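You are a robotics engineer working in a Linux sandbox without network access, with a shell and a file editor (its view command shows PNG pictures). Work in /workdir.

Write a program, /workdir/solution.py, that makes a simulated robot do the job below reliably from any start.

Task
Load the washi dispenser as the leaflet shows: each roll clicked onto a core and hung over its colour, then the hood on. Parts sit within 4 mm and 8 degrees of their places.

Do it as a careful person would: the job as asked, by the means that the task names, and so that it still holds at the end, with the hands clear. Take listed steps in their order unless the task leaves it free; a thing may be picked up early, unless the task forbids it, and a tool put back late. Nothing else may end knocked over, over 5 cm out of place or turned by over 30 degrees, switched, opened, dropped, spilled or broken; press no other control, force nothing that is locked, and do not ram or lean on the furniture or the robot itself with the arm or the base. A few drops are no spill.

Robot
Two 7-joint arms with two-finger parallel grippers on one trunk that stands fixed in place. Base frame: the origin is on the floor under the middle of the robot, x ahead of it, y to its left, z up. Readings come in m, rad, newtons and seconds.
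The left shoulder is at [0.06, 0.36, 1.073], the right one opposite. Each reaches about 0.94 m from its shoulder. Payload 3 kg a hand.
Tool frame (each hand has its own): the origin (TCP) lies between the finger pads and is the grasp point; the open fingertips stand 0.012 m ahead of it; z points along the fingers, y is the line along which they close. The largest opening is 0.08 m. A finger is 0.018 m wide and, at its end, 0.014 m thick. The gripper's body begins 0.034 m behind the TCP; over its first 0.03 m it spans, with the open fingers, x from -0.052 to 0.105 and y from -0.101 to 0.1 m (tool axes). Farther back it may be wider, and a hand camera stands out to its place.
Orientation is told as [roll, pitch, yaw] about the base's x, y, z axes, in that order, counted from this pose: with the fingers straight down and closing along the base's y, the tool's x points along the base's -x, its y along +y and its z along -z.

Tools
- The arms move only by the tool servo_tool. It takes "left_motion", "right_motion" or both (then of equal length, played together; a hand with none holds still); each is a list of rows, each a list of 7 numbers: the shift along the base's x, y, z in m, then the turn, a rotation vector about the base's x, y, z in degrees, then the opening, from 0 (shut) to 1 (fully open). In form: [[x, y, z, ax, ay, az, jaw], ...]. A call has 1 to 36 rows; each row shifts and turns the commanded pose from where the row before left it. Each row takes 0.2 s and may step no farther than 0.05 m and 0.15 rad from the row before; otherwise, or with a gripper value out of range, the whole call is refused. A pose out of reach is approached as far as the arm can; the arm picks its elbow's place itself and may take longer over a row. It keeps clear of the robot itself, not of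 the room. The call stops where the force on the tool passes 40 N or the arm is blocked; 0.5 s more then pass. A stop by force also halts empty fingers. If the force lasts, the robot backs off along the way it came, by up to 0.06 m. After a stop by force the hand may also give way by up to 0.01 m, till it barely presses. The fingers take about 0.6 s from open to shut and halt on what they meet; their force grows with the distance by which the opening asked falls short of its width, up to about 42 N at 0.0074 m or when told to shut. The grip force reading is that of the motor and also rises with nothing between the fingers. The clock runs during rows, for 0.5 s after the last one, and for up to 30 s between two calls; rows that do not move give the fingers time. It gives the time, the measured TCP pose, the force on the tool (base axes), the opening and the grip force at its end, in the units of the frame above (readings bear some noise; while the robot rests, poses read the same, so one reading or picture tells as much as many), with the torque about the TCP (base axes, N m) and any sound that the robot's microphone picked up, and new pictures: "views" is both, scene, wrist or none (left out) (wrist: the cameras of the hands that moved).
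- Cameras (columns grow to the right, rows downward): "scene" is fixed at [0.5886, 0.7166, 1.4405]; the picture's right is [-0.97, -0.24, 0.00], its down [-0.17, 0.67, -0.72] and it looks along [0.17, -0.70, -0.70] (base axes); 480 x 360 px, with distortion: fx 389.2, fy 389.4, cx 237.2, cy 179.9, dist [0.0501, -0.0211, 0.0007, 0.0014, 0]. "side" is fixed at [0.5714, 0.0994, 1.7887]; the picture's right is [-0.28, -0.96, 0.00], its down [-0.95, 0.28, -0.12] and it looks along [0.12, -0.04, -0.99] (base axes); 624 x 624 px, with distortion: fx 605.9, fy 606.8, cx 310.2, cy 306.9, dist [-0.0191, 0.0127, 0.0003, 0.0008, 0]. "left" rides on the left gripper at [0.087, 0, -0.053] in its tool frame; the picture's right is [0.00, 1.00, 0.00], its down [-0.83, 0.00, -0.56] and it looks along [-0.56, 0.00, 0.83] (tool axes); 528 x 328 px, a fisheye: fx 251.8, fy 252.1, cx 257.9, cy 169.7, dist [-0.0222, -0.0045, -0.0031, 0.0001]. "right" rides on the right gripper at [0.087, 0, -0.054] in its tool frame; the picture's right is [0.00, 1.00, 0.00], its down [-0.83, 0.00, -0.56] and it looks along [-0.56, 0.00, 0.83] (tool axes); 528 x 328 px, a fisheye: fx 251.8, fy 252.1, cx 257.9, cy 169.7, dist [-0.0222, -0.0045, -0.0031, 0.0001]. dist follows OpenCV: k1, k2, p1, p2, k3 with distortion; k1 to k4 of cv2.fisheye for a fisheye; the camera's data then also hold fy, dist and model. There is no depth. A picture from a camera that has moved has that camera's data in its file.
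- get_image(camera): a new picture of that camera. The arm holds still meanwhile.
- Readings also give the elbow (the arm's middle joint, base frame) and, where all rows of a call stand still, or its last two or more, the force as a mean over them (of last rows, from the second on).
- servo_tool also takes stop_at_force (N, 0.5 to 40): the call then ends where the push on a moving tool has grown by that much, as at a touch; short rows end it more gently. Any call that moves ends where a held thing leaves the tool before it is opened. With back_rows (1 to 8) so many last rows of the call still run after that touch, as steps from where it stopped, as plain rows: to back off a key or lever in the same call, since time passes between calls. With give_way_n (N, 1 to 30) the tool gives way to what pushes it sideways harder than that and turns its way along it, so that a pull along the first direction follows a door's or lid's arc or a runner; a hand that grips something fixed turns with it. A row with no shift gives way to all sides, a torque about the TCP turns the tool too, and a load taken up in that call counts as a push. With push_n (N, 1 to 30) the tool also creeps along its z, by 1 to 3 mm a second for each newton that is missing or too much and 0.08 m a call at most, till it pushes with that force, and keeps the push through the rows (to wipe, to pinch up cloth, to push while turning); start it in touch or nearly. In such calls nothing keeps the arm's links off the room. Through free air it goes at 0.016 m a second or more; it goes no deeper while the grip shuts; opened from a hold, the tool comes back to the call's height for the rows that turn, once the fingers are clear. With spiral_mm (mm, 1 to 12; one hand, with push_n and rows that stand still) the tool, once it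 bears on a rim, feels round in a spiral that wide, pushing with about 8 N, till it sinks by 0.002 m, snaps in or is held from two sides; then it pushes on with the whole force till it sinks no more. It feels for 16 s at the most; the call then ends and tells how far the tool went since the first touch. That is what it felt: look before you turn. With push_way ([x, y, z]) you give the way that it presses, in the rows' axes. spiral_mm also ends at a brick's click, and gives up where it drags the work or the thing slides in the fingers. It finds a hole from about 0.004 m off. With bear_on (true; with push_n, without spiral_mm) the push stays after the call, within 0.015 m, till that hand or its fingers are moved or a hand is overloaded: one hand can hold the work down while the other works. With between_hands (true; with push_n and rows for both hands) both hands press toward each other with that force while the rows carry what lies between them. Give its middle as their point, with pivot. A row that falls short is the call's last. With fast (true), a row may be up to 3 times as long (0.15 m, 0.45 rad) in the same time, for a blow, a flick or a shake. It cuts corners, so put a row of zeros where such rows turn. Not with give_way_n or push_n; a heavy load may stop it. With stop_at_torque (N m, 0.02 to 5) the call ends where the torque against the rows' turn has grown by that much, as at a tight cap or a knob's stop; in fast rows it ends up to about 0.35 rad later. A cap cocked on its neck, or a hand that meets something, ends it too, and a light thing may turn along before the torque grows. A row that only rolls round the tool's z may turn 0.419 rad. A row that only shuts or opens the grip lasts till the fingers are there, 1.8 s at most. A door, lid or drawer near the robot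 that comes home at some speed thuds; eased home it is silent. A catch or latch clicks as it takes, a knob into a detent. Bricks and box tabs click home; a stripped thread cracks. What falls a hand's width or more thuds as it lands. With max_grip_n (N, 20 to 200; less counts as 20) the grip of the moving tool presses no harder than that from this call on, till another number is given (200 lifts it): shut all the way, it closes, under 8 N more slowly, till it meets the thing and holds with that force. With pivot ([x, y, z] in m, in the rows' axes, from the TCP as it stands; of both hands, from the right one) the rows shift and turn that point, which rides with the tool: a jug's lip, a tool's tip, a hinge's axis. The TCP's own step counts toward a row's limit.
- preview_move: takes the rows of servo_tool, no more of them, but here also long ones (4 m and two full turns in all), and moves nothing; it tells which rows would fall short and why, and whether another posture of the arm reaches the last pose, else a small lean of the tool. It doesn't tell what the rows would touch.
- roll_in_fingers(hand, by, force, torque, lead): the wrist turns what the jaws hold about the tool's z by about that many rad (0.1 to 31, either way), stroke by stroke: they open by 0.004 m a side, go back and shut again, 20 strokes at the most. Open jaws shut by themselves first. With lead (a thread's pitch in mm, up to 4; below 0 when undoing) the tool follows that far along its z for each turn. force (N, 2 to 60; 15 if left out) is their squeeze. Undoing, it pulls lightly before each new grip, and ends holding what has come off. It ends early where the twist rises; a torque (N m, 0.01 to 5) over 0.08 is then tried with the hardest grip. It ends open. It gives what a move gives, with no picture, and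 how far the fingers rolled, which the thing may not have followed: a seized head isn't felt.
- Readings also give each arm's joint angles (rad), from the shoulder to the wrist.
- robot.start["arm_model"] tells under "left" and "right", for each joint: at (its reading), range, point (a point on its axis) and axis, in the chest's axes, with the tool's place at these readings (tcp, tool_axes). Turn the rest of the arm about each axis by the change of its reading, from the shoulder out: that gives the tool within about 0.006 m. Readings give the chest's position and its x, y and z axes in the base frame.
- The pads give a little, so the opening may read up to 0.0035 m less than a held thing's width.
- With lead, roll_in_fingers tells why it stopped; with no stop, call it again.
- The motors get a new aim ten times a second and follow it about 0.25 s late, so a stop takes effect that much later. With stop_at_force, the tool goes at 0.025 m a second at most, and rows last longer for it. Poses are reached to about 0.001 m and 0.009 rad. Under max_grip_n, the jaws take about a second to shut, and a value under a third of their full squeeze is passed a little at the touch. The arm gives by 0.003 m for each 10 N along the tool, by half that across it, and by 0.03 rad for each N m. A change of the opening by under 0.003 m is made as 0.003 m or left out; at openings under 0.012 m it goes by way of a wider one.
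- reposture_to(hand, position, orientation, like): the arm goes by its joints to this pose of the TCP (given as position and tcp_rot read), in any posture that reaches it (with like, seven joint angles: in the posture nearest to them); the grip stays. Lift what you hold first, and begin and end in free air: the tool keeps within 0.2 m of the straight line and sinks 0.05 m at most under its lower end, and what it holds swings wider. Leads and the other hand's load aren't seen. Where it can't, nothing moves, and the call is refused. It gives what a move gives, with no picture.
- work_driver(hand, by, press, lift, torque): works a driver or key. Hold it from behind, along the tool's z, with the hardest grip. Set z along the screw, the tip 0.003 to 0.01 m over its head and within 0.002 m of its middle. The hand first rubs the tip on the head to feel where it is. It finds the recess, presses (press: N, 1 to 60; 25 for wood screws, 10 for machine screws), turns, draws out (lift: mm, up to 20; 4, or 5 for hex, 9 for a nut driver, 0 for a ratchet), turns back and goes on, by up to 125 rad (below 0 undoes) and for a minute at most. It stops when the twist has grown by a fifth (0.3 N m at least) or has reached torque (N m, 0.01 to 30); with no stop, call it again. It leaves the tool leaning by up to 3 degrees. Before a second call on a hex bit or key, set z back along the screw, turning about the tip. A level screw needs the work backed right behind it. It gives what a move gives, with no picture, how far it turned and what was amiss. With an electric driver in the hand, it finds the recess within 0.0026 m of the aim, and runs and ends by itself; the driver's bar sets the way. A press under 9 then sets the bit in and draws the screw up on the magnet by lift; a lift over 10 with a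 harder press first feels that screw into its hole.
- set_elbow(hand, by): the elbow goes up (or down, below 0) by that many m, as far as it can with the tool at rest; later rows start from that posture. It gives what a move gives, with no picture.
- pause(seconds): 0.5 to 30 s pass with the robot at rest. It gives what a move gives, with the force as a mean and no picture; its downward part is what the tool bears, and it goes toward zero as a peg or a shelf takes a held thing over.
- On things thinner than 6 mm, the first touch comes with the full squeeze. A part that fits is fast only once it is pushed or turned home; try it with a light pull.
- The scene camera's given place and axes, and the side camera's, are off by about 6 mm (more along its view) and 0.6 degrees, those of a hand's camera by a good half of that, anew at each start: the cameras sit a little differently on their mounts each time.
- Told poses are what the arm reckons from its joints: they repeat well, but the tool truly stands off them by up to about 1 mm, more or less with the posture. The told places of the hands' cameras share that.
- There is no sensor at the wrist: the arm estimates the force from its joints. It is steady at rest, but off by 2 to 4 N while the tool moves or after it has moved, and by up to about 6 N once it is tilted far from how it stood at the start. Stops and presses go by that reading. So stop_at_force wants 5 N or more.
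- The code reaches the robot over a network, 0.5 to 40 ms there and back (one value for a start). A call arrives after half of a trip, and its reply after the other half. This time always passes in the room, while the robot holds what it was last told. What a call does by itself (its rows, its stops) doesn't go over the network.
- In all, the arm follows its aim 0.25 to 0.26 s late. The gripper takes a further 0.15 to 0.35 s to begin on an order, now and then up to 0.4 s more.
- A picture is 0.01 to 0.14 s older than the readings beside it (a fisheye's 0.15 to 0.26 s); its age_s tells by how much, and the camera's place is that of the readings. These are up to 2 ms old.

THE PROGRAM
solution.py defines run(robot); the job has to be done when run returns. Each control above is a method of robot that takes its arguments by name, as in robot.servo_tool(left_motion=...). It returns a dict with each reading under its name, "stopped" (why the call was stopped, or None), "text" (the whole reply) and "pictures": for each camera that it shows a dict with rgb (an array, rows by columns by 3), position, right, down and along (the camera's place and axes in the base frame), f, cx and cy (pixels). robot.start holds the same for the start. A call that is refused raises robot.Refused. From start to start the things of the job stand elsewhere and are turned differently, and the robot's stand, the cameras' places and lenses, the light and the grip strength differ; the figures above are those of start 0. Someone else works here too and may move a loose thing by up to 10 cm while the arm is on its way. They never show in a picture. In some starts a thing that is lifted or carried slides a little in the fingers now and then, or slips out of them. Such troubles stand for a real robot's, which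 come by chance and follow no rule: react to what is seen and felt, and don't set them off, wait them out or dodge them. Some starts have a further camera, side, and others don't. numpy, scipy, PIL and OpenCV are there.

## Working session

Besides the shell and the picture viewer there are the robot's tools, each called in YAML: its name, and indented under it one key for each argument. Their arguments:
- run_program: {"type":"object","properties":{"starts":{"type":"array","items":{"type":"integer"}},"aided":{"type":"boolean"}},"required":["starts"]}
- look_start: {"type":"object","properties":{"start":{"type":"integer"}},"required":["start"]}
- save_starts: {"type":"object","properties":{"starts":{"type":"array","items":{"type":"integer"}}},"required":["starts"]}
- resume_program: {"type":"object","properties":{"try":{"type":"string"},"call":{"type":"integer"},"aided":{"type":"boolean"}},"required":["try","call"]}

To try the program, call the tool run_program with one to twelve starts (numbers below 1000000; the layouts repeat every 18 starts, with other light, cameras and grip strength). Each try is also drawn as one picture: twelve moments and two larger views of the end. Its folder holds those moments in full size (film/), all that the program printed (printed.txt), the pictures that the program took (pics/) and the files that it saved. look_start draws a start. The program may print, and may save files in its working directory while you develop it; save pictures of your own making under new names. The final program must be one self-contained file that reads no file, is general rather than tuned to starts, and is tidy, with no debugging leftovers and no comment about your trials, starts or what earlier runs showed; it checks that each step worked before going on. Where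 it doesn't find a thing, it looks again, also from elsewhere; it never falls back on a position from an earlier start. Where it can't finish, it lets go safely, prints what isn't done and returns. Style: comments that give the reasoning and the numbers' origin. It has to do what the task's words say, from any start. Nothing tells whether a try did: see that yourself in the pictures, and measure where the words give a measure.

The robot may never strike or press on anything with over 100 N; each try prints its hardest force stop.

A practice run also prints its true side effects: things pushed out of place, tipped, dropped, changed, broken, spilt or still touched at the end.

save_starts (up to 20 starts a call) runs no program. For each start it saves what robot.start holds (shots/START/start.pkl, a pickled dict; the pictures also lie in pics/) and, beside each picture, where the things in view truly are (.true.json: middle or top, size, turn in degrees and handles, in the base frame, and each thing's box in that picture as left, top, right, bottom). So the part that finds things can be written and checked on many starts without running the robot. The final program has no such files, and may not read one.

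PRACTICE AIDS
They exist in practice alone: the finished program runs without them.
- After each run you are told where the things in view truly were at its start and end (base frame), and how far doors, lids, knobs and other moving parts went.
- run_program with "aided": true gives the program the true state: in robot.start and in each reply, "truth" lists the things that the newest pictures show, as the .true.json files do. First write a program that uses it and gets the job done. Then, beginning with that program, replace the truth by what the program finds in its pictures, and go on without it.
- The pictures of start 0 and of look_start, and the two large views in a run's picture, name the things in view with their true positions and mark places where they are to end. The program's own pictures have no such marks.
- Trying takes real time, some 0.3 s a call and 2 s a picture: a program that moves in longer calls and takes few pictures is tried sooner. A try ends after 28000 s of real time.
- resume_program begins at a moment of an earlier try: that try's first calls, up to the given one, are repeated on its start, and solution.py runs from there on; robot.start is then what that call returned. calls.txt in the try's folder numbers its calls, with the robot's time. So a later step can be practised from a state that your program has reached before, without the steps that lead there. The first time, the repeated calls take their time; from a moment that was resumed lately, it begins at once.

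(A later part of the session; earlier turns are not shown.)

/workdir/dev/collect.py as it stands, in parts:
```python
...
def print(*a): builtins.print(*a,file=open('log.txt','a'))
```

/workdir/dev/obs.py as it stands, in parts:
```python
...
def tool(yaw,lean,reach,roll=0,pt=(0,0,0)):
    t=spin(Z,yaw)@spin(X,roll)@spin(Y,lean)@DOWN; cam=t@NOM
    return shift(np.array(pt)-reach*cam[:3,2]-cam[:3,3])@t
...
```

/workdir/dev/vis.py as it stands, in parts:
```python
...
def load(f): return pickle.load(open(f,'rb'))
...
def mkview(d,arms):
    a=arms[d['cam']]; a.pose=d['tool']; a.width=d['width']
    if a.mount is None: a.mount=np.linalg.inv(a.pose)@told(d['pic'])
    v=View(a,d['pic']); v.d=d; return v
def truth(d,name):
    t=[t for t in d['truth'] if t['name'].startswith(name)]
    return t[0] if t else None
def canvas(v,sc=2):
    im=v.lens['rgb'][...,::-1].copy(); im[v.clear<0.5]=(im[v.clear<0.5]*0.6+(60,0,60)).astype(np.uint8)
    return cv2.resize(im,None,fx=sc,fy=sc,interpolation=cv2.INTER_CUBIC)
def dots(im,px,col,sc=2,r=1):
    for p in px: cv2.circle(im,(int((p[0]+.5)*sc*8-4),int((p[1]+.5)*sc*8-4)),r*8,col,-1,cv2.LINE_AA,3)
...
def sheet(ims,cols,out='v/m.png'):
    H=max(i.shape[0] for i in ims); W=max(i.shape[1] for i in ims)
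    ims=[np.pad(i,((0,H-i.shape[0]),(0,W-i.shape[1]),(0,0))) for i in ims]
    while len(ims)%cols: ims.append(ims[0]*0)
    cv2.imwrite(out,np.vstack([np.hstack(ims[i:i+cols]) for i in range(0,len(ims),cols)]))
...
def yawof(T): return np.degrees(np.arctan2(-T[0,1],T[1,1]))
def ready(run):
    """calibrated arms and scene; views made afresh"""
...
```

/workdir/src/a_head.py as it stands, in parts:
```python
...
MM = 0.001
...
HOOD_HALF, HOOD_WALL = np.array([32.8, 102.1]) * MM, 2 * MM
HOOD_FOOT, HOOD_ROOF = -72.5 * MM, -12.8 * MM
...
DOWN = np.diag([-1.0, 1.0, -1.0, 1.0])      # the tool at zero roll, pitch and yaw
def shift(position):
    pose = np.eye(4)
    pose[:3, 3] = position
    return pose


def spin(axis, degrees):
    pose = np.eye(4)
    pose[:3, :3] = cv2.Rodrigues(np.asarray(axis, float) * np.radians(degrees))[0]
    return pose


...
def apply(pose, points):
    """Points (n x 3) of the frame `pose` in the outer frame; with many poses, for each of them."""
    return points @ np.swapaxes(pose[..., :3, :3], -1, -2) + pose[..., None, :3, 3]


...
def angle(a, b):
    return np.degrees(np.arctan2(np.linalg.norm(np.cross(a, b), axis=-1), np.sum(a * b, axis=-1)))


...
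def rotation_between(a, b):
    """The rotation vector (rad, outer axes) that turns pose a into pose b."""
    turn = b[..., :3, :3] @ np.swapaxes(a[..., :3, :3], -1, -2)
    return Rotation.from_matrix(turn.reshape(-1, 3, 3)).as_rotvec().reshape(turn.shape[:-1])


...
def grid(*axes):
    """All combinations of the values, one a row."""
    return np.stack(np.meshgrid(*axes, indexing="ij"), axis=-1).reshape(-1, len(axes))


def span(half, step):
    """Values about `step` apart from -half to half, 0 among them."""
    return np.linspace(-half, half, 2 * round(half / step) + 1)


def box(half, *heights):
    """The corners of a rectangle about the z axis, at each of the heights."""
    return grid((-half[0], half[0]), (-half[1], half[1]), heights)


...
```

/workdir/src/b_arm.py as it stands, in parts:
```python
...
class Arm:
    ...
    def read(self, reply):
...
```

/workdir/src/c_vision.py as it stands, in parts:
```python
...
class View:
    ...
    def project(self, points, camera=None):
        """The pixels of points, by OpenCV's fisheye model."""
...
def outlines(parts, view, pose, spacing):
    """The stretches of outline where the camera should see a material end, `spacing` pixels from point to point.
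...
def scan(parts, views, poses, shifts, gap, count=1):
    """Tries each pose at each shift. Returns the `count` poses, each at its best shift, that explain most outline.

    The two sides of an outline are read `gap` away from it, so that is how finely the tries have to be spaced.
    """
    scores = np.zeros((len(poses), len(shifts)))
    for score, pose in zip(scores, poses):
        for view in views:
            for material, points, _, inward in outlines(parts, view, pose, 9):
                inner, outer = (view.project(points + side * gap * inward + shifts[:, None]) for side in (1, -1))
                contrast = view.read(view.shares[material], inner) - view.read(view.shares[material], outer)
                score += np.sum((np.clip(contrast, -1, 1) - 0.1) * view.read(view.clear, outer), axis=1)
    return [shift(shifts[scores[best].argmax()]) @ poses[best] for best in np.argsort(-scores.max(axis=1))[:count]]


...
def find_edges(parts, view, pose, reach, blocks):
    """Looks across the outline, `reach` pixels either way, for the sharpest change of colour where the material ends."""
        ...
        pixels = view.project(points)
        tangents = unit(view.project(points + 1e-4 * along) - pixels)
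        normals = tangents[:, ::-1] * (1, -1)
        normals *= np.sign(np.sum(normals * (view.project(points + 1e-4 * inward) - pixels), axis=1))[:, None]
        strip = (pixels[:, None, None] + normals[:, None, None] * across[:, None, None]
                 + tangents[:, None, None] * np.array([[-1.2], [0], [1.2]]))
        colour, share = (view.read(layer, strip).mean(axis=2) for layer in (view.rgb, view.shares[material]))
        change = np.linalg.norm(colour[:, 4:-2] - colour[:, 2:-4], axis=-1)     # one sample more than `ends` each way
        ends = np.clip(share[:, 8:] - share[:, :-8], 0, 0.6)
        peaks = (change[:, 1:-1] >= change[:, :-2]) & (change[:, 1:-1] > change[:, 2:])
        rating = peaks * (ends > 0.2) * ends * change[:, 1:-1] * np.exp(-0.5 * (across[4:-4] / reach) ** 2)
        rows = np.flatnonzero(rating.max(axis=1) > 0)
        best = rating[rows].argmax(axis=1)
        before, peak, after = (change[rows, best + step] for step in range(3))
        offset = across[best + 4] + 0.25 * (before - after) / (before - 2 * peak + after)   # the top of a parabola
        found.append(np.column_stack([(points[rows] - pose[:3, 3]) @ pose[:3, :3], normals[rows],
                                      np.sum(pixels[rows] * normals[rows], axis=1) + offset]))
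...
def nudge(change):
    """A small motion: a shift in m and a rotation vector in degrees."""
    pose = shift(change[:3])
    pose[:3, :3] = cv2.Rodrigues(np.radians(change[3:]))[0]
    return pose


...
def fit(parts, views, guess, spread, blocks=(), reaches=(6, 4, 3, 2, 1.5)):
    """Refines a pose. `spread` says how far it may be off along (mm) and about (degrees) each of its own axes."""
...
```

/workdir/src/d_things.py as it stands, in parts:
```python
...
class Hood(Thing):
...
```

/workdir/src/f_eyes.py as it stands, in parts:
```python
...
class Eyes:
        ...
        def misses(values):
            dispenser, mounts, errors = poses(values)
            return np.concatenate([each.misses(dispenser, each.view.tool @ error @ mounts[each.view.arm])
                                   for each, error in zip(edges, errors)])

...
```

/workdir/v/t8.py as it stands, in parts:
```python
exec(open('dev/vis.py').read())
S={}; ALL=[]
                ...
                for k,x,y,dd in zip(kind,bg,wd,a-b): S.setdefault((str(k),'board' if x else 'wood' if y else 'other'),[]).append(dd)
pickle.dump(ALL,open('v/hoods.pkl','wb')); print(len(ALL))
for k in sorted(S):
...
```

```bash
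cd /workdir && export OMP_NUM_THREADS=1 OPENBLAS_NUM_THREADS=1 && cat > v/t3.py <<'E'
exec(open('dev/vis.py').read())
H=load('v/hoods.pkl')
import collections
print(collections.Counter((h[4],h[3]) for h in H))
for h in H[:12]: print(h[0],h[1],h[3],h[4],round(h[5],2))
ims=[]
run='runs/006_start1'
arms,D,eyes=ready(run)
for h in H:
    if h[0]==run:
        v=mkview(D[h[1]],arms); im=cv2.resize(v.lens['rgb'][...,::-1],None,fx=1.3,fy=1.3,interpolation=cv2.INTER_CUBIC); cv2.putText(im,f'{h[1]} {h[4]} {h[5]:.2f}',(5,20),0,0.6,(0,0,255),2); ims.append(im)
sheet(ims,3)
E
python v/t3.py
```

```text
Counter({('look__do', False): 31, ('look_cover', False): 12, ('_do_<module>', False): 11, ('pick__do', False): 11, ('_do_<module>', True): 11, ('carry_set_down_stand', False): 7, ('cover', True): 6, ('look_survey__do', False): 4, ('pick_cover', False): 3, ('carry_cover', True): 3, ('cover', False): 3, ('pick_set_down_stand', False): 1})
runs/006_start0 17 False carry_set_down_stand 0.87
runs/006_start1 22 False carry_set_down_stand 0.73
runs/006_start1 29 False carry_set_down_stand 0.73
runs/006_start2 56 False look_cover 0.8
runs/006_start2 57 False look_cover 0.76
runs/006_start2 58 False pick_cover 0.74
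runs/006_start2 59 True carry_cover 0.58
runs/006_start2 60 True cover 0.55
runs/006_start2 61 True cover 0.41
runs/006_start2 62 False cover 0.47
runs/006_start2 63 False look_cover 0.55
runs/006_start2 64 False look_cover 0.49
```

View /workdir/v/m.png

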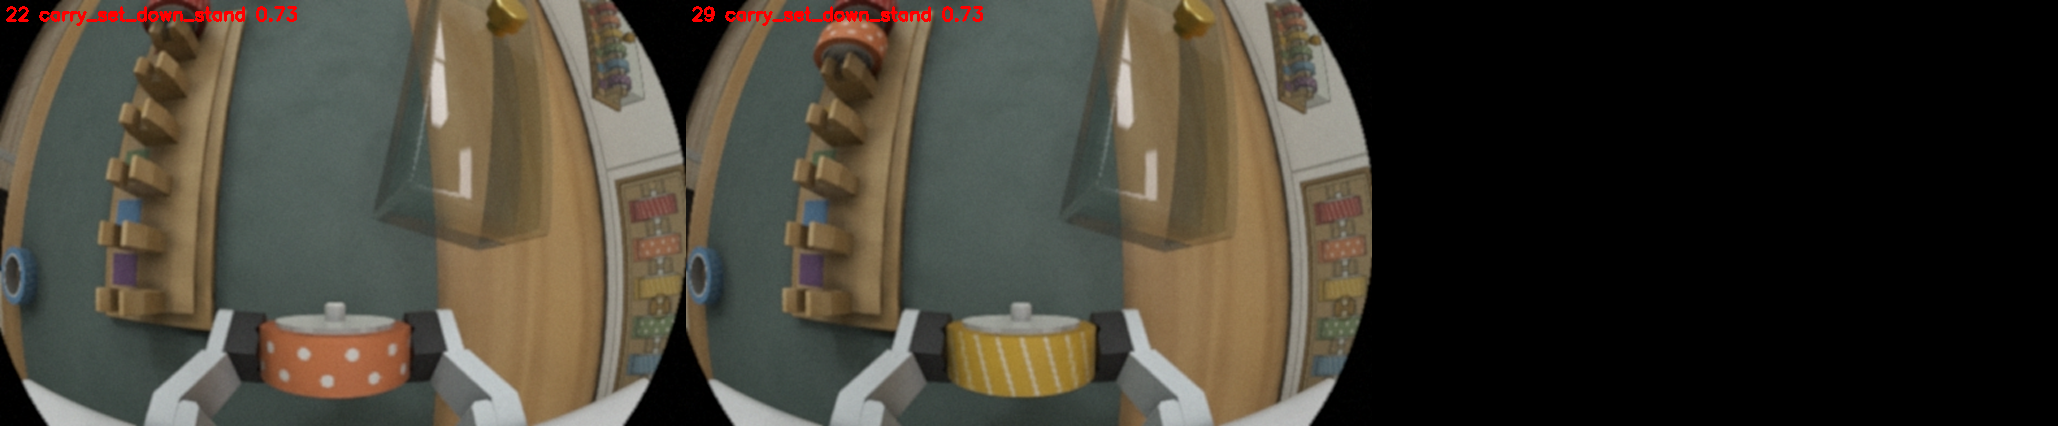

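```bash
cd /workdir && export OMP_NUM_THREADS=1 OPENBLAS_NUM_THREADS=1 && cat > v/t3.py <<'E'
exec(open('dev/vis.py').read())
H=load('v/hoods.pkl')
ims=[]
sel=[h for h in H if h[0]=='runs/006_start2' and h[1] in (58,59,61,62,63)]+[h for h in H if h[3] and '009' in h[0]][:4]
for h in sel:
    arms,D,eyes=ready(h[0])
    v=mkview(D[h[1]],arms); im=cv2.resize(v.lens['rgb'][...,::-1],None,fx=1.25,fy=1.25,interpolation=cv2.INTER_CUBIC); cv2.putText(im,f'{h[0][5:]} {h[1]} {h[4]} {h[5]:.2f}',(5,20),0,0.6,(0,0,255),2); ims.append(im)
sheet(ims,3)
E
python v/t3.py
```

```text
(no output)
```

View /workdir/v/m.png

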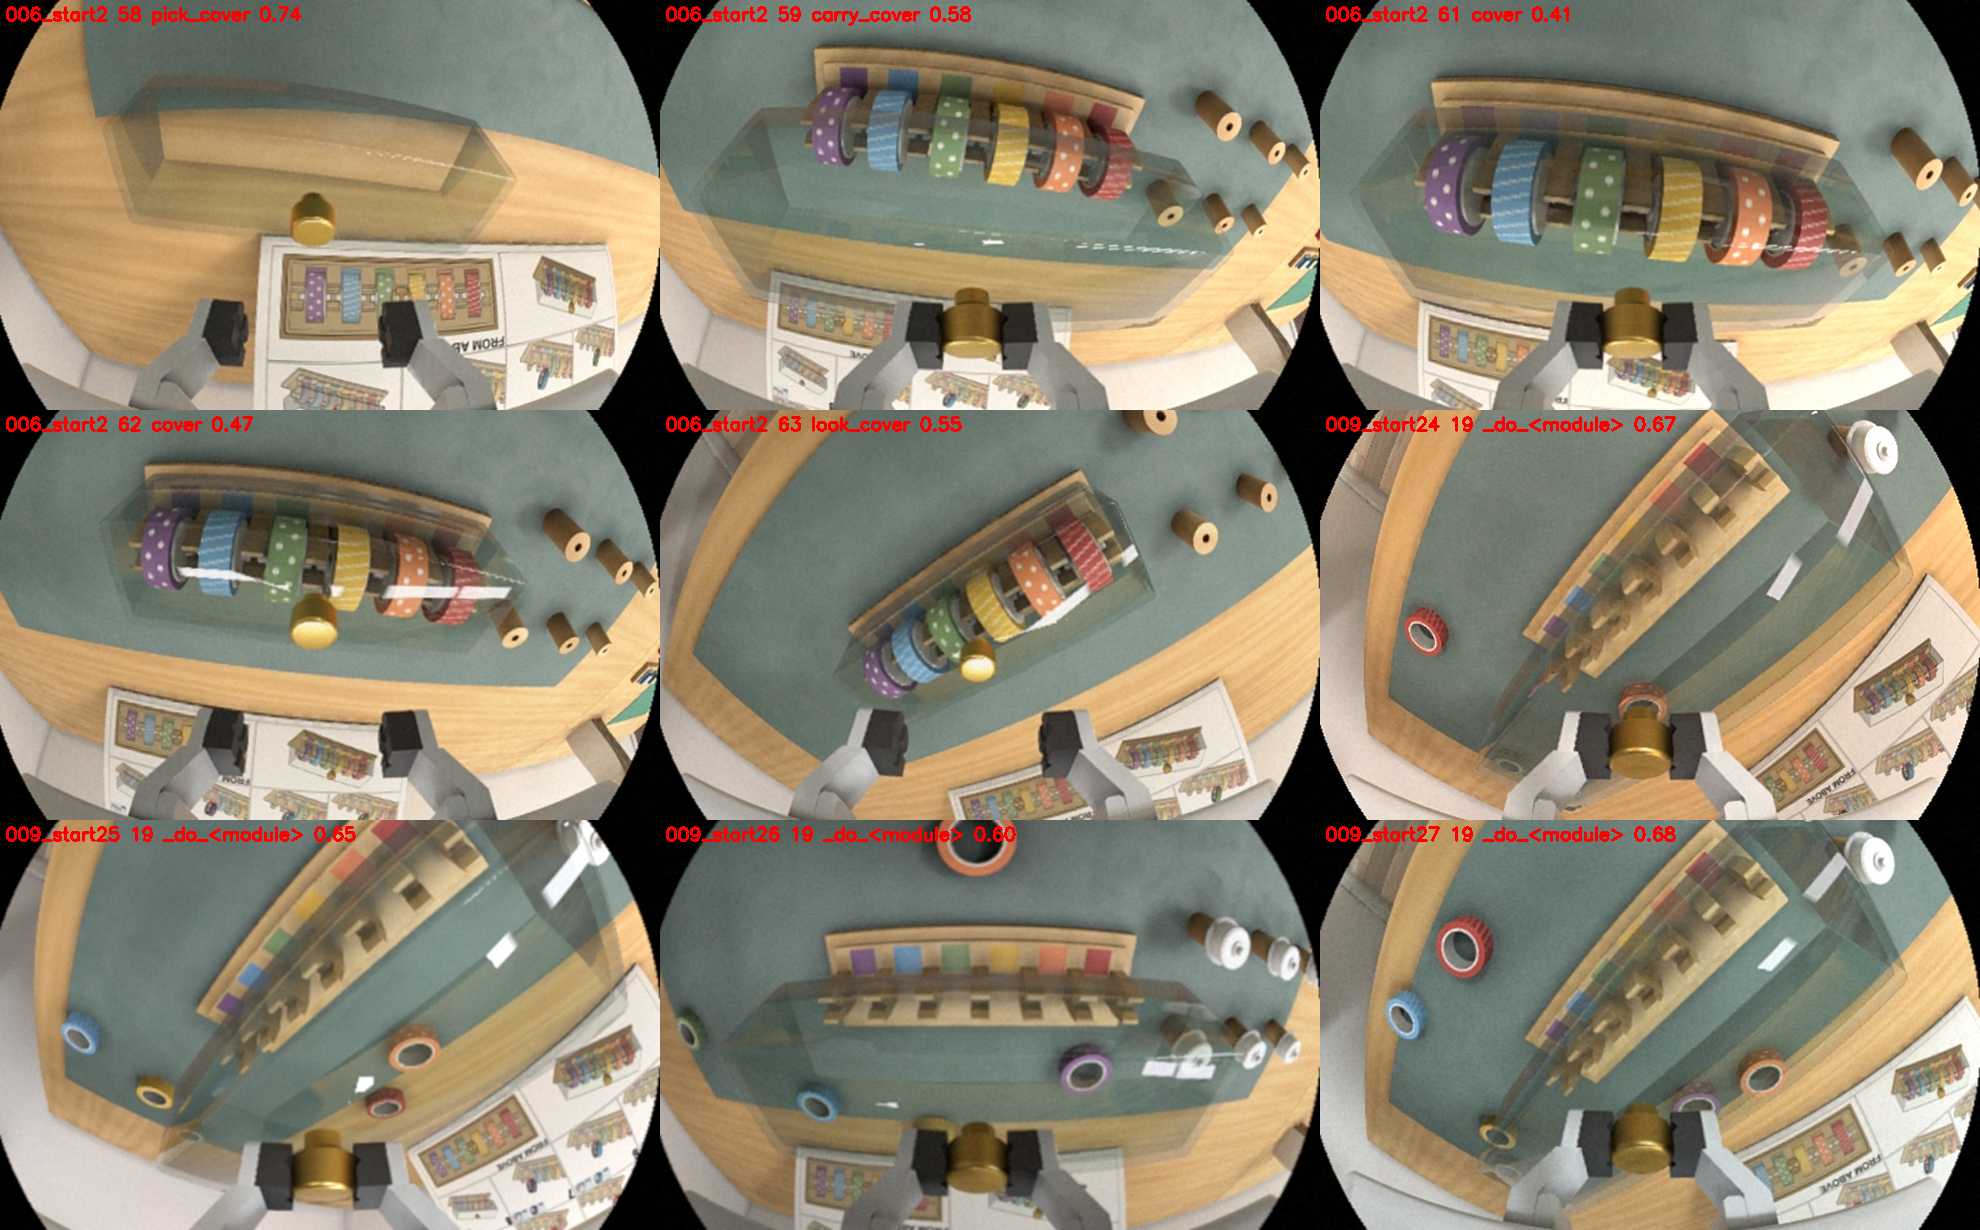

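```bash
cd /workdir && export OMP_NUM_THREADS=1 OPENBLAS_NUM_THREADS=1 && cat > v/t4.py <<'E'
exec(open('dev/vis.py').read())
H=[h for h in load('v/hoods.pkl') if h[3]]
rng=np.random.default_rng(0)
RIM=box(HOOD_HALF,HOOD_FOOT)
def err(P,R):
    e=(apply(P,RIM)-apply(R,RIM))@R[:3,:3]*1000; return np.abs(e[:,0]).max(),np.abs(e[:,1]).max()
V=[]
for h in H:
    arms,D,eyes=ready(h[0]); d=D[h[1]]; v=mkview(d,arms); t=truth(d,'dust')
    c=apply(h[2],np.array([[0,0,-0.033]]))[0]
    V.append((h,v))
    if len(sys.argv)==1: print(h[0][5:],h[1],'ref vs truth',((c-t['centre'])*1000).round(1),'yaw',round((yawof(h[2])-t['yaw']+90+90)%180-90,2),'tilt',round(angle(h[2][:3,2],Z),1),t['tilt'],'held',(np.linalg.inv(v.tool)@h[2])[:3,3].round(4)*1000,np.degrees(rotation_between(DOWN,np.linalg.inv(v.tool)@h[2])).round(1))
def knob(v,G):
    shifts = grid(span(0.014, 0.002), (0,), span(0.014, 0.002)) @ v.tool[:3, :3].T
    k,=scan(KNOB_PARTS,[v],[G],shifts,1.5*MM)
    return fit(KNOB_PARTS,[v],k,(2,2,2,0,0,0),reaches=(4,3,2,1.5))
if len(sys.argv)==1:
  for h,v in V:
    G=shift(v.tool[:3,:3]@(rng.uniform(-5,5,3)*(1,.1,1)*MM))@h[2]
    k=knob(v,G); print(h[0][5:],h[1],((k.pose-h[2])[:3,3]@v.tool[:3,:3]*1000).round(1),round(k.agreement,2),round(k.sight,2))
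E
python v/t4.py
```

```text
006_start2 59 ref vs truth [-0.5  0.6  0.4] yaw 0.14 tilt 1.1 1 held [0.8 0.2 3.3] [ 2.2 12.   9.5]
006_start2 60 ref vs truth [-1.1 -0.   0.6] yaw 0.15 tilt 1.1 1 held [0.7 0.2 3.3] [ 2.2 12.1  9.5]
006_start2 61 ref vs truth [-0.2  0.4 -0.1] yaw 0.04 tilt 1.2 1 held [0.5 0.2 3.5] [ 2.2 12.3  9.6]
006_start4 65 ref vs truth [-0.9  0.6  0.3] yaw 0.18 tilt 0.1 0 held [0.6 0.3 4.5] [ -8.3  22.9 -39.6]
006_start4 66 ref vs truth [-0.7  1.3 -0.1] yaw 0.2 tilt 0.1 0 held [0.5 0.3 4.5] [ -8.3  22.9 -39.6]
006_start4 67 ref vs truth [-0.   0.4  0.5] yaw 0.14 tilt 0.0 0 held [0.5 0.3 4.5] [ -8.3  23.  -39.6]
006_start5 57 ref vs truth [ 1.1  1.3 -0.2] yaw 0.13 tilt 0.6 0 held [0.9 0.4 1.3] [  0.2  -0.4 119.9]
006_start5 58 ref vs truth [ 0.9  0.5 -0.1] yaw 0.13 tilt 0.6 0 held [1.  0.4 1.3] [  0.1  -0.4 119.9]
006_start5 59 ref vs truth [0.1 1.4 0.3] yaw 0.11 tilt 0.6 0 held [1.  0.5 1.3] [  0.2  -0.4 119.9]
009_start24 19 ref vs truth [-0.1  0.7  0.5] yaw -0.07 tilt 0.7 0 held [1.1 0.3 0.7] [  0.4   0.1 -50.1]
009_start25 19 ref vs truth [ 0.1  1.3 -0.2] yaw 0.35 tilt 0.4 0 held [1.6 0.2 2.7] [ -5.   11.3 -49.8]
009_start26 19 ref vs truth [-0.8  0.4  0.3] yaw 0.41 tilt 0.7 1 held [0.1 0.4 1.8] [-0.5  0.2 -0.4]
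009_start27 19 ref vs truth [-1.   1.2  0.2] yaw 0.29 tilt 0.2 0 held [1.4 0.3 1.2] [  0.4  -0.2 129.8]
009_start28 19 ref vs truth [-0.1 -0.2  0.2] yaw 0.09 tilt 0.3 1 held [-0.7 -0.5  1.3] [  0.1   0.7 109.8]
009_start29 19 ref vs truth [0.4 0.9 0.4] yaw -0.27 tilt 0.4 0 held [1.7 0.1 1.3] [  0.1   0.1 -19.5]
009_start30 19 ref vs truth [-0.4  1.4  0.6] yaw -0.15 tilt 0.2 0 held [0.5 0.1 1.4] [  0.    0.1 130.1]
009_start31 19 ref vs truth [-1.2  0.5 -0.1] yaw 0.36 tilt 0.5 0 held [-0.2  0.2  1.3] [-0.2  0.1  0.4]
009_start33 19 ref vs truth [-0.3 -0.1  0.3] yaw -0.46 tilt 0.6 0 held [0.1 0.2 0.7] [-0.3  0.1 60.3]
009_start34 19 ref vs truth [-0.3  0.4  0.1] yaw -0.08 tilt 1.7 2 held [1.2 0.3 3.6] [ 16.3  -1.7 179. ]
009_start35 19 ref vs truth [-0.8  0.2  0.4] yaw 0.2 tilt 0.4 0 held [-0.3  0.6  2.7] [ 17.3   2.8 158.7]
006_start2 59 [-5.3 -0.3  4.8] 0.74 0.51
006_start2 60 [-3.7 -0.2  3.4] 0.71 0.51
006_start2 61 [-6.7 -0.7  6. ] 0.71 0.52
006_start4 65 [-6.2  0.1  5.2] 0.64 0.52
006_start4 66 [-5.9 -0.2  4.9] 0.62 0.53
006_start4 67 [-2.2 -0.   1.8] 0.71 0.52
006_start5 57 [ 0.6  0.1 -0.4] 1.0 0.44
006_start5 58 [ 0.4  0.2 -0.2] 1.0 0.44
006_start5 59 [ 0.5  0.1 -0.3] 0.96 0.44
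009_start24 19 [0.2 0.2 0. ] 0.97 0.47
009_start25 19 [-3.3 -0.   2.6] 0.97 0.49
009_start26 19 [-0.1 -0.   0. ] 0.97 0.48
009_start27 19 [-0.6  0.1  0.5] 1.0 0.43
009_start28 19 [ 1.6  0.5 -0.7] 1.0 0.48
009_start29 19 [-0.1  0.   0. ] 1.0 0.46
009_start30 19 [-0.2  0.1  0.2] 1.0 0.46
009_start31 19 [-0.1  0.  -0. ] 0.96 0.45
009_start33 19 [ 0.2 -0.3  0. ] 1.0 0.46
009_start34 19 [-5.5  0.2  5. ] 0.62 0.5
009_start35 19 [-8.7  0.2  7.1] 0.69 0.58
```

```bash
cd /workdir && export OMP_NUM_THREADS=1 OPENBLAS_NUM_THREADS=1 && cat > v/t4.py <<'E'
import sys
exec(open('dev/vis.py').read())
CAP=9; STEP=1.5; NG=3; SP=(1.5,1,1.5,1,1,1); RE=(3,2,1.5); INNER=True; TILT=1.5; GAP=1.2
for k in sys.argv[1:]: exec(k)
s=open('src/c_vision.py').read()
s=s.replace("score += np.sum((np.clip(contrast, -1, 1) - 0.1)","contrast=contrast*(np.abs(contrast)<CAP); score += np.sum((np.clip(contrast, -1, 1) - 0.1)")
s=s.replace("ends = np.clip(share[:, 8:] - share[:, :-8], 0, 0.6)","ends = share[:, 8:] - share[:, :-8]; ends=np.clip(ends,0,0.6)*(ends<CAP)")
exec(s)
H=[h for h in load('v/hoods.pkl') if h[3]]
rng=np.random.default_rng(0)
RIM=box(HOOD_HALF,HOOD_FOOT)
def err(P,R):
    e=(apply(P,RIM)-apply(R,RIM))@R[:3,:3]*1000; return np.abs(e[:,0]).max(),np.abs(e[:,1]).max(),np.abs(e[:,2].mean())
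V=[]
for h in H:
    arms,D,eyes=ready(h[0]); d=D[h[1]]; v=mkview(d,arms); V.append((h,v))
parts=Hood.parts()
if not INNER: parts=[parts[0],*parts[2:]]
E=[];t0=time.time()
for h,v in V:
  es=[]
  for rep in range(4):
    G=shift(rng.normal(0,0.8,3)*MM+Z*(rep%2)*rng.uniform(0,8)*MM)@h[2]@nudge(np.r_[0,0,0,rng.normal(0,(0.5,1.2,0.9))])
    poses=[G@spin(Z,y)@spin(Y,t) for y in span(3,STEP) for t in span(3,TILT)]
    shifts=grid(span(0.002,0.001),(0,),span(0.002,0.002))@v.tool[:3,:3].T
    shifts=np.vstack([shifts-Z*z for z in np.arange(0,0.012,0.002)])
    g=[G,*scan(parts,[v],poses,shifts,GAP*MM,count=NG)]
    f=max((fit(parts,[v],x,SP,reaches=RE) for x in g),key=lambda f:f.evidence)
    es.append([*err(f.pose,h[2]),f.agreement])
  E+=es
  if np.max(es,0)[:2].max()>1.6: print(h[0][5:],h[1],round(h[5],2),np.round(es,1).tolist())
E=np.array(E); print(sys.argv[1:],'mean',E.mean(0).round(2),'bad',np.mean((E[:,0]>2)|(E[:,1]>1.5)),'minag',E[:,3].min().round(2),'t',round((time.time()-t0)/len(E),2))
E
(python v/t4.py > v/o1.txt &  python v/t4.py CAP=2.1 > v/o2.txt; wait); cat v/o1.txt v/o2.txt;  (python v/t4.py CAP=1.6 > v/o1.txt &  python v/t4.py CAP=2.1 INNER=False > v/o2.txt; wait); cat v/o1.txt v/o2.txt
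```

```text
006_start2 59 0.58 [[0.0, 0.0, 0.0, 0.6], [0.0, 0.0, 0.0, 0.6], [0.0, 0.0, 0.0, 0.6], [10.7, 1.9, 0.2, 0.4]]
006_start2 60 0.55 [[0.0, 0.0, 0.0, 0.6], [10.9, 1.9, 1.4, 0.3], [0.1, 0.0, 0.0, 0.5], [0.0, 0.0, 0.0, 0.6]]
006_start2 61 0.41 [[1.8, 0.7, 5.8, 0.6], [4.8, 1.6, 3.8, 0.5], [1.1, 1.1, 8.4, 0.5], [1.8, 0.7, 5.8, 0.6]]
006_start4 67 0.47 [[2.7, 1.8, 10.6, 0.5], [3.0, 0.9, 4.1, 0.5], [4.6, 0.7, 12.8, 0.5], [3.1, 1.1, 4.0, 0.5]]
006_start5 59 0.56 [[1.6, 3.2, 7.5, 0.6], [6.8, 2.7, 1.8, 0.5], [0.7, 1.8, 6.8, 0.5], [1.2, 2.9, 4.9, 0.5]]
009_start28 19 0.49 [[4.1, 0.6, 8.0, 0.6], [3.1, 0.8, 4.7, 0.6], [3.2, 0.5, 5.8, 0.6], [3.8, 0.3, 7.9, 0.6]]
009_start34 19 0.34 [[1.0, 1.5, 0.3, 0.5], [4.2, 0.9, 2.4, 0.4], [2.4, 0.8, 0.9, 0.5], [2.4, 0.9, 0.9, 0.5]]
009_start35 19 0.47 [[8.9, 5.0, 2.9, 0.3], [0.2, 0.1, 0.0, 0.5], [0.2, 0.0, 0.0, 0.5], [1.6, 0.5, 0.1, 0.4]]
[] mean [1.14 0.45 1.41 0.61] bad 0.2375 minag 0.34 t 0.18
006_start2 59 0.58 [[0.0, 0.0, 0.0, 0.6], [0.0, 0.0, 0.0, 0.6], [0.0, 0.0, 0.0, 0.6], [10.8, 2.2, 0.3, 0.4]]
006_start2 61 0.41 [[1.9, 0.7, 5.8, 0.5], [1.6, 0.5, 6.0, 0.5], [3.1, 1.8, 5.0, 0.5], [1.8, 0.7, 5.8, 0.5]]
006_start4 67 0.47 [[3.1, 1.1, 4.1, 0.4], [2.8, 0.2, 4.4, 0.4], [2.2, 1.9, 5.0, 0.4], [2.8, 0.1, 4.4, 0.4]]
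009_start28 19 0.49 [[4.0, 1.3, 8.1, 0.6], [3.0, 1.5, 4.7, 0.6], [3.8, 1.7, 6.0, 0.6], [3.3, 0.6, 4.3, 0.5]]
009_start34 19 0.34 [[1.0, 1.5, 0.3, 0.5], [4.2, 0.9, 2.4, 0.4], [2.4, 0.8, 0.8, 0.5], [2.4, 0.9, 0.9, 0.5]]
009_start35 19 0.47 [[0.4, 0.3, 0.2, 0.4], [0.2, 0.1, 0.0, 0.5], [0.3, 0.1, 0.0, 0.5], [1.9, 0.6, 0.1, 0.4]]
['CAP=2.1'] mean [0.75 0.28 0.98 0.58] bad 0.1625 minag 0.36 t 0.18
006_start2 59 0.58 [[0.0, 0.0, 0.0, 0.5], [6.0, 0.5, 0.3, 0.4], [0.0, 0.0, 0.0, 0.5], [0.0, 0.0, 0.0, 0.5]]
006_start2 60 0.55 [[0.0, 0.0, 0.0, 0.5], [6.7, 0.4, 0.3, 0.3], [0.0, 0.0, 0.0, 0.5], [0.0, 0.0, 0.0, 0.5]]
006_start2 61 0.41 [[2.3, 0.9, 5.4, 0.4], [1.4, 0.4, 6.0, 0.4], [0.2, 1.0, 7.5, 0.4], [3.2, 1.5, 4.6, 0.4]]
006_start4 67 0.47 [[3.2, 1.4, 7.1, 0.3], [7.7, 2.0, 4.5, 0.3], [9.2, 1.7, 2.1, 0.3], [6.3, 1.0, 1.0, 0.3]]
006_start5 59 0.56 [[2.0, 3.4, 7.5, 0.4], [8.6, 2.1, 1.1, 0.3], [1.9, 2.1, 6.9, 0.4], [1.4, 2.8, 4.6, 0.3]]
009_start27 19 0.68 [[4.0, 0.7, 1.1, 0.4], [7.3, 2.5, 9.8, 0.5], [7.9, 1.7, 9.6, 0.4], [5.7, 0.7, 0.0, 0.4]]
009_start28 19 0.49 [[4.0, 1.4, 8.1, 0.6], [3.0, 1.4, 4.7, 0.5], [3.4, 1.5, 5.8, 0.6], [4.0, 1.6, 8.0, 0.6]]
009_start30 19 0.69 [[0.1, 0.1, 0.0, 0.4], [0.1, 0.0, 0.0, 0.4], [3.6, 0.7, 0.9, 0.3], [0.1, 0.0, 0.0, 0.4]]
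009_start33 19 0.82 [[0.0, 0.0, 0.0, 0.7], [0.0, 0.1, 0.0, 0.7], [0.0, 0.0, 0.0, 0.7], [3.5, 1.1, 6.1, 0.5]]
009_start34 19 0.34 [[0.9, 1.4, 0.2, 0.5], [4.2, 0.9, 2.4, 0.4], [2.6, 0.7, 0.9, 0.4], [2.4, 0.9, 0.9, 0.5]]
009_start35 19 0.47 [[9.0, 5.1, 2.9, 0.3], [0.1, 0.0, 0.1, 0.4], [0.0, 0.0, 0.1, 0.4], [1.8, 0.5, 0.1, 0.4]]
['CAP=1.6'] mean [1.66 0.59 1.55 0.5 ] bad 0.325 minag 0.28 t 0.18
006_start2 59 0.58 [[0.1, 0.1, 0.0, 0.6], [3.4, 1.0, 5.8, 0.5], [0.8, 0.3, 5.8, 0.6], [2.9, 0.7, 6.3, 0.6]]
006_start2 60 0.55 [[0.1, 0.0, 0.0, 0.6], [1.2, 0.4, 5.7, 0.5], [0.1, 0.1, 0.0, 0.6], [2.7, 0.7, 6.3, 0.6]]
006_start2 61 0.41 [[2.4, 1.1, 5.4, 0.7], [2.7, 1.7, 5.3, 0.7], [0.7, 1.4, 8.0, 0.6], [2.8, 1.4, 4.8, 0.6]]
006_start4 66 0.64 [[0.0, 0.0, 0.0, 0.5], [0.0, 0.1, 0.0, 0.5], [0.1, 0.0, 0.0, 0.6], [4.2, 1.3, 6.6, 0.5]]
006_start4 67 0.47 [[4.8, 1.2, 0.0, 0.5], [0.1, 0.3, 0.1, 0.7], [5.1, 1.8, 0.2, 0.6], [0.1, 0.3, 0.1, 0.7]]
006_start5 57 0.71 [[0.1, 0.1, 0.1, 0.8], [0.6, 1.7, 6.9, 0.7], [0.1, 0.1, 0.0, 0.8], [0.1, 0.1, 0.0, 0.8]]
006_start5 59 0.56 [[0.1, 0.0, 0.1, 0.8], [0.1, 0.1, 0.0, 0.8], [0.6, 1.8, 6.9, 0.7], [0.1, 0.0, 0.0, 0.8]]
009_start24 19 0.67 [[0.1, 0.2, 0.1, 0.8], [3.8, 0.9, 0.9, 0.6], [0.1, 0.3, 0.2, 0.8], [0.1, 0.2, 0.1, 0.8]]
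009_start25 19 0.65 [[0.7, 4.0, 1.5, 0.7], [0.8, 4.4, 1.6, 0.7], [0.1, 0.2, 0.1, 0.7], [0.1, 0.1, 0.0, 0.8]]
009_start26 19 0.6 [[2.2, 0.4, 0.2, 0.5], [0.1, 0.1, 0.0, 0.7], [0.1, 0.1, 0.0, 0.7], [0.1, 0.1, 0.0, 0.7]]
009_start28 19 0.49 [[2.3, 2.1, 1.1, 0.6], [2.1, 1.2, 0.7, 0.8], [2.2, 1.2, 0.7, 0.8], [2.2, 2.5, 2.4, 0.6]]
009_start31 19 0.64 [[0.5, 0.5, 0.2, 0.7], [3.5, 1.9, 6.1, 0.6], [0.2, 0.1, 0.1, 0.7], [3.8, 2.1, 6.2, 0.6]]
009_start33 19 0.82 [[0.4, 3.2, 7.8, 0.5], [2.7, 2.6, 0.7, 0.7], [3.8, 0.9, 0.2, 0.7], [0.4, 3.2, 7.2, 0.5]]
009_start34 19 0.34 [[0.9, 1.3, 0.2, 0.6], [0.2, 0.3, 0.6, 0.5], [2.5, 0.8, 0.7, 0.6], [1.6, 1.5, 0.1, 0.7]]
['CAP=2.1', 'INNER=False'] mean [0.97 0.72 1.44 0.67] bad 0.325 minag 0.49 t 0.12
```

```bash
cd /workdir && export OMP_NUM_THREADS=1 OPENBLAS_NUM_THREADS=1 && cat > v/t3.py <<'E'
exec(open('dev/vis.py').read())
H=load('v/hoods.pkl')
ims=[]
sel=[h for h in H if h[3] and h[0][-2:] in('28','34','35')]
for h in sel:
    arms,D,eyes=ready(h[0])
    v=mkview(D[h[1]],arms); im=canvas(v); ims.append(cv2.resize(v.lens['rgb'][...,::-1],None,fx=2,fy=2,interpolation=cv2.INTER_CUBIC)[:,60:-60])
    e=find_edges(Hood.parts(),v,h[2],1.5,()); 
    for part,P,_,inw in outlines(Hood.parts(),v,h[2],3.5): dots(im,v.project(P),(0,0,255))
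    dots(im,v.project(apply(h[2],e.points[np.abs(e.misses(h[2]))<1.2])),(0,255,0),r=2)
    ims.append(im[:,60:-60])
sheet(ims,2)
E
python v/t3.py
```

```text
(no output)
```

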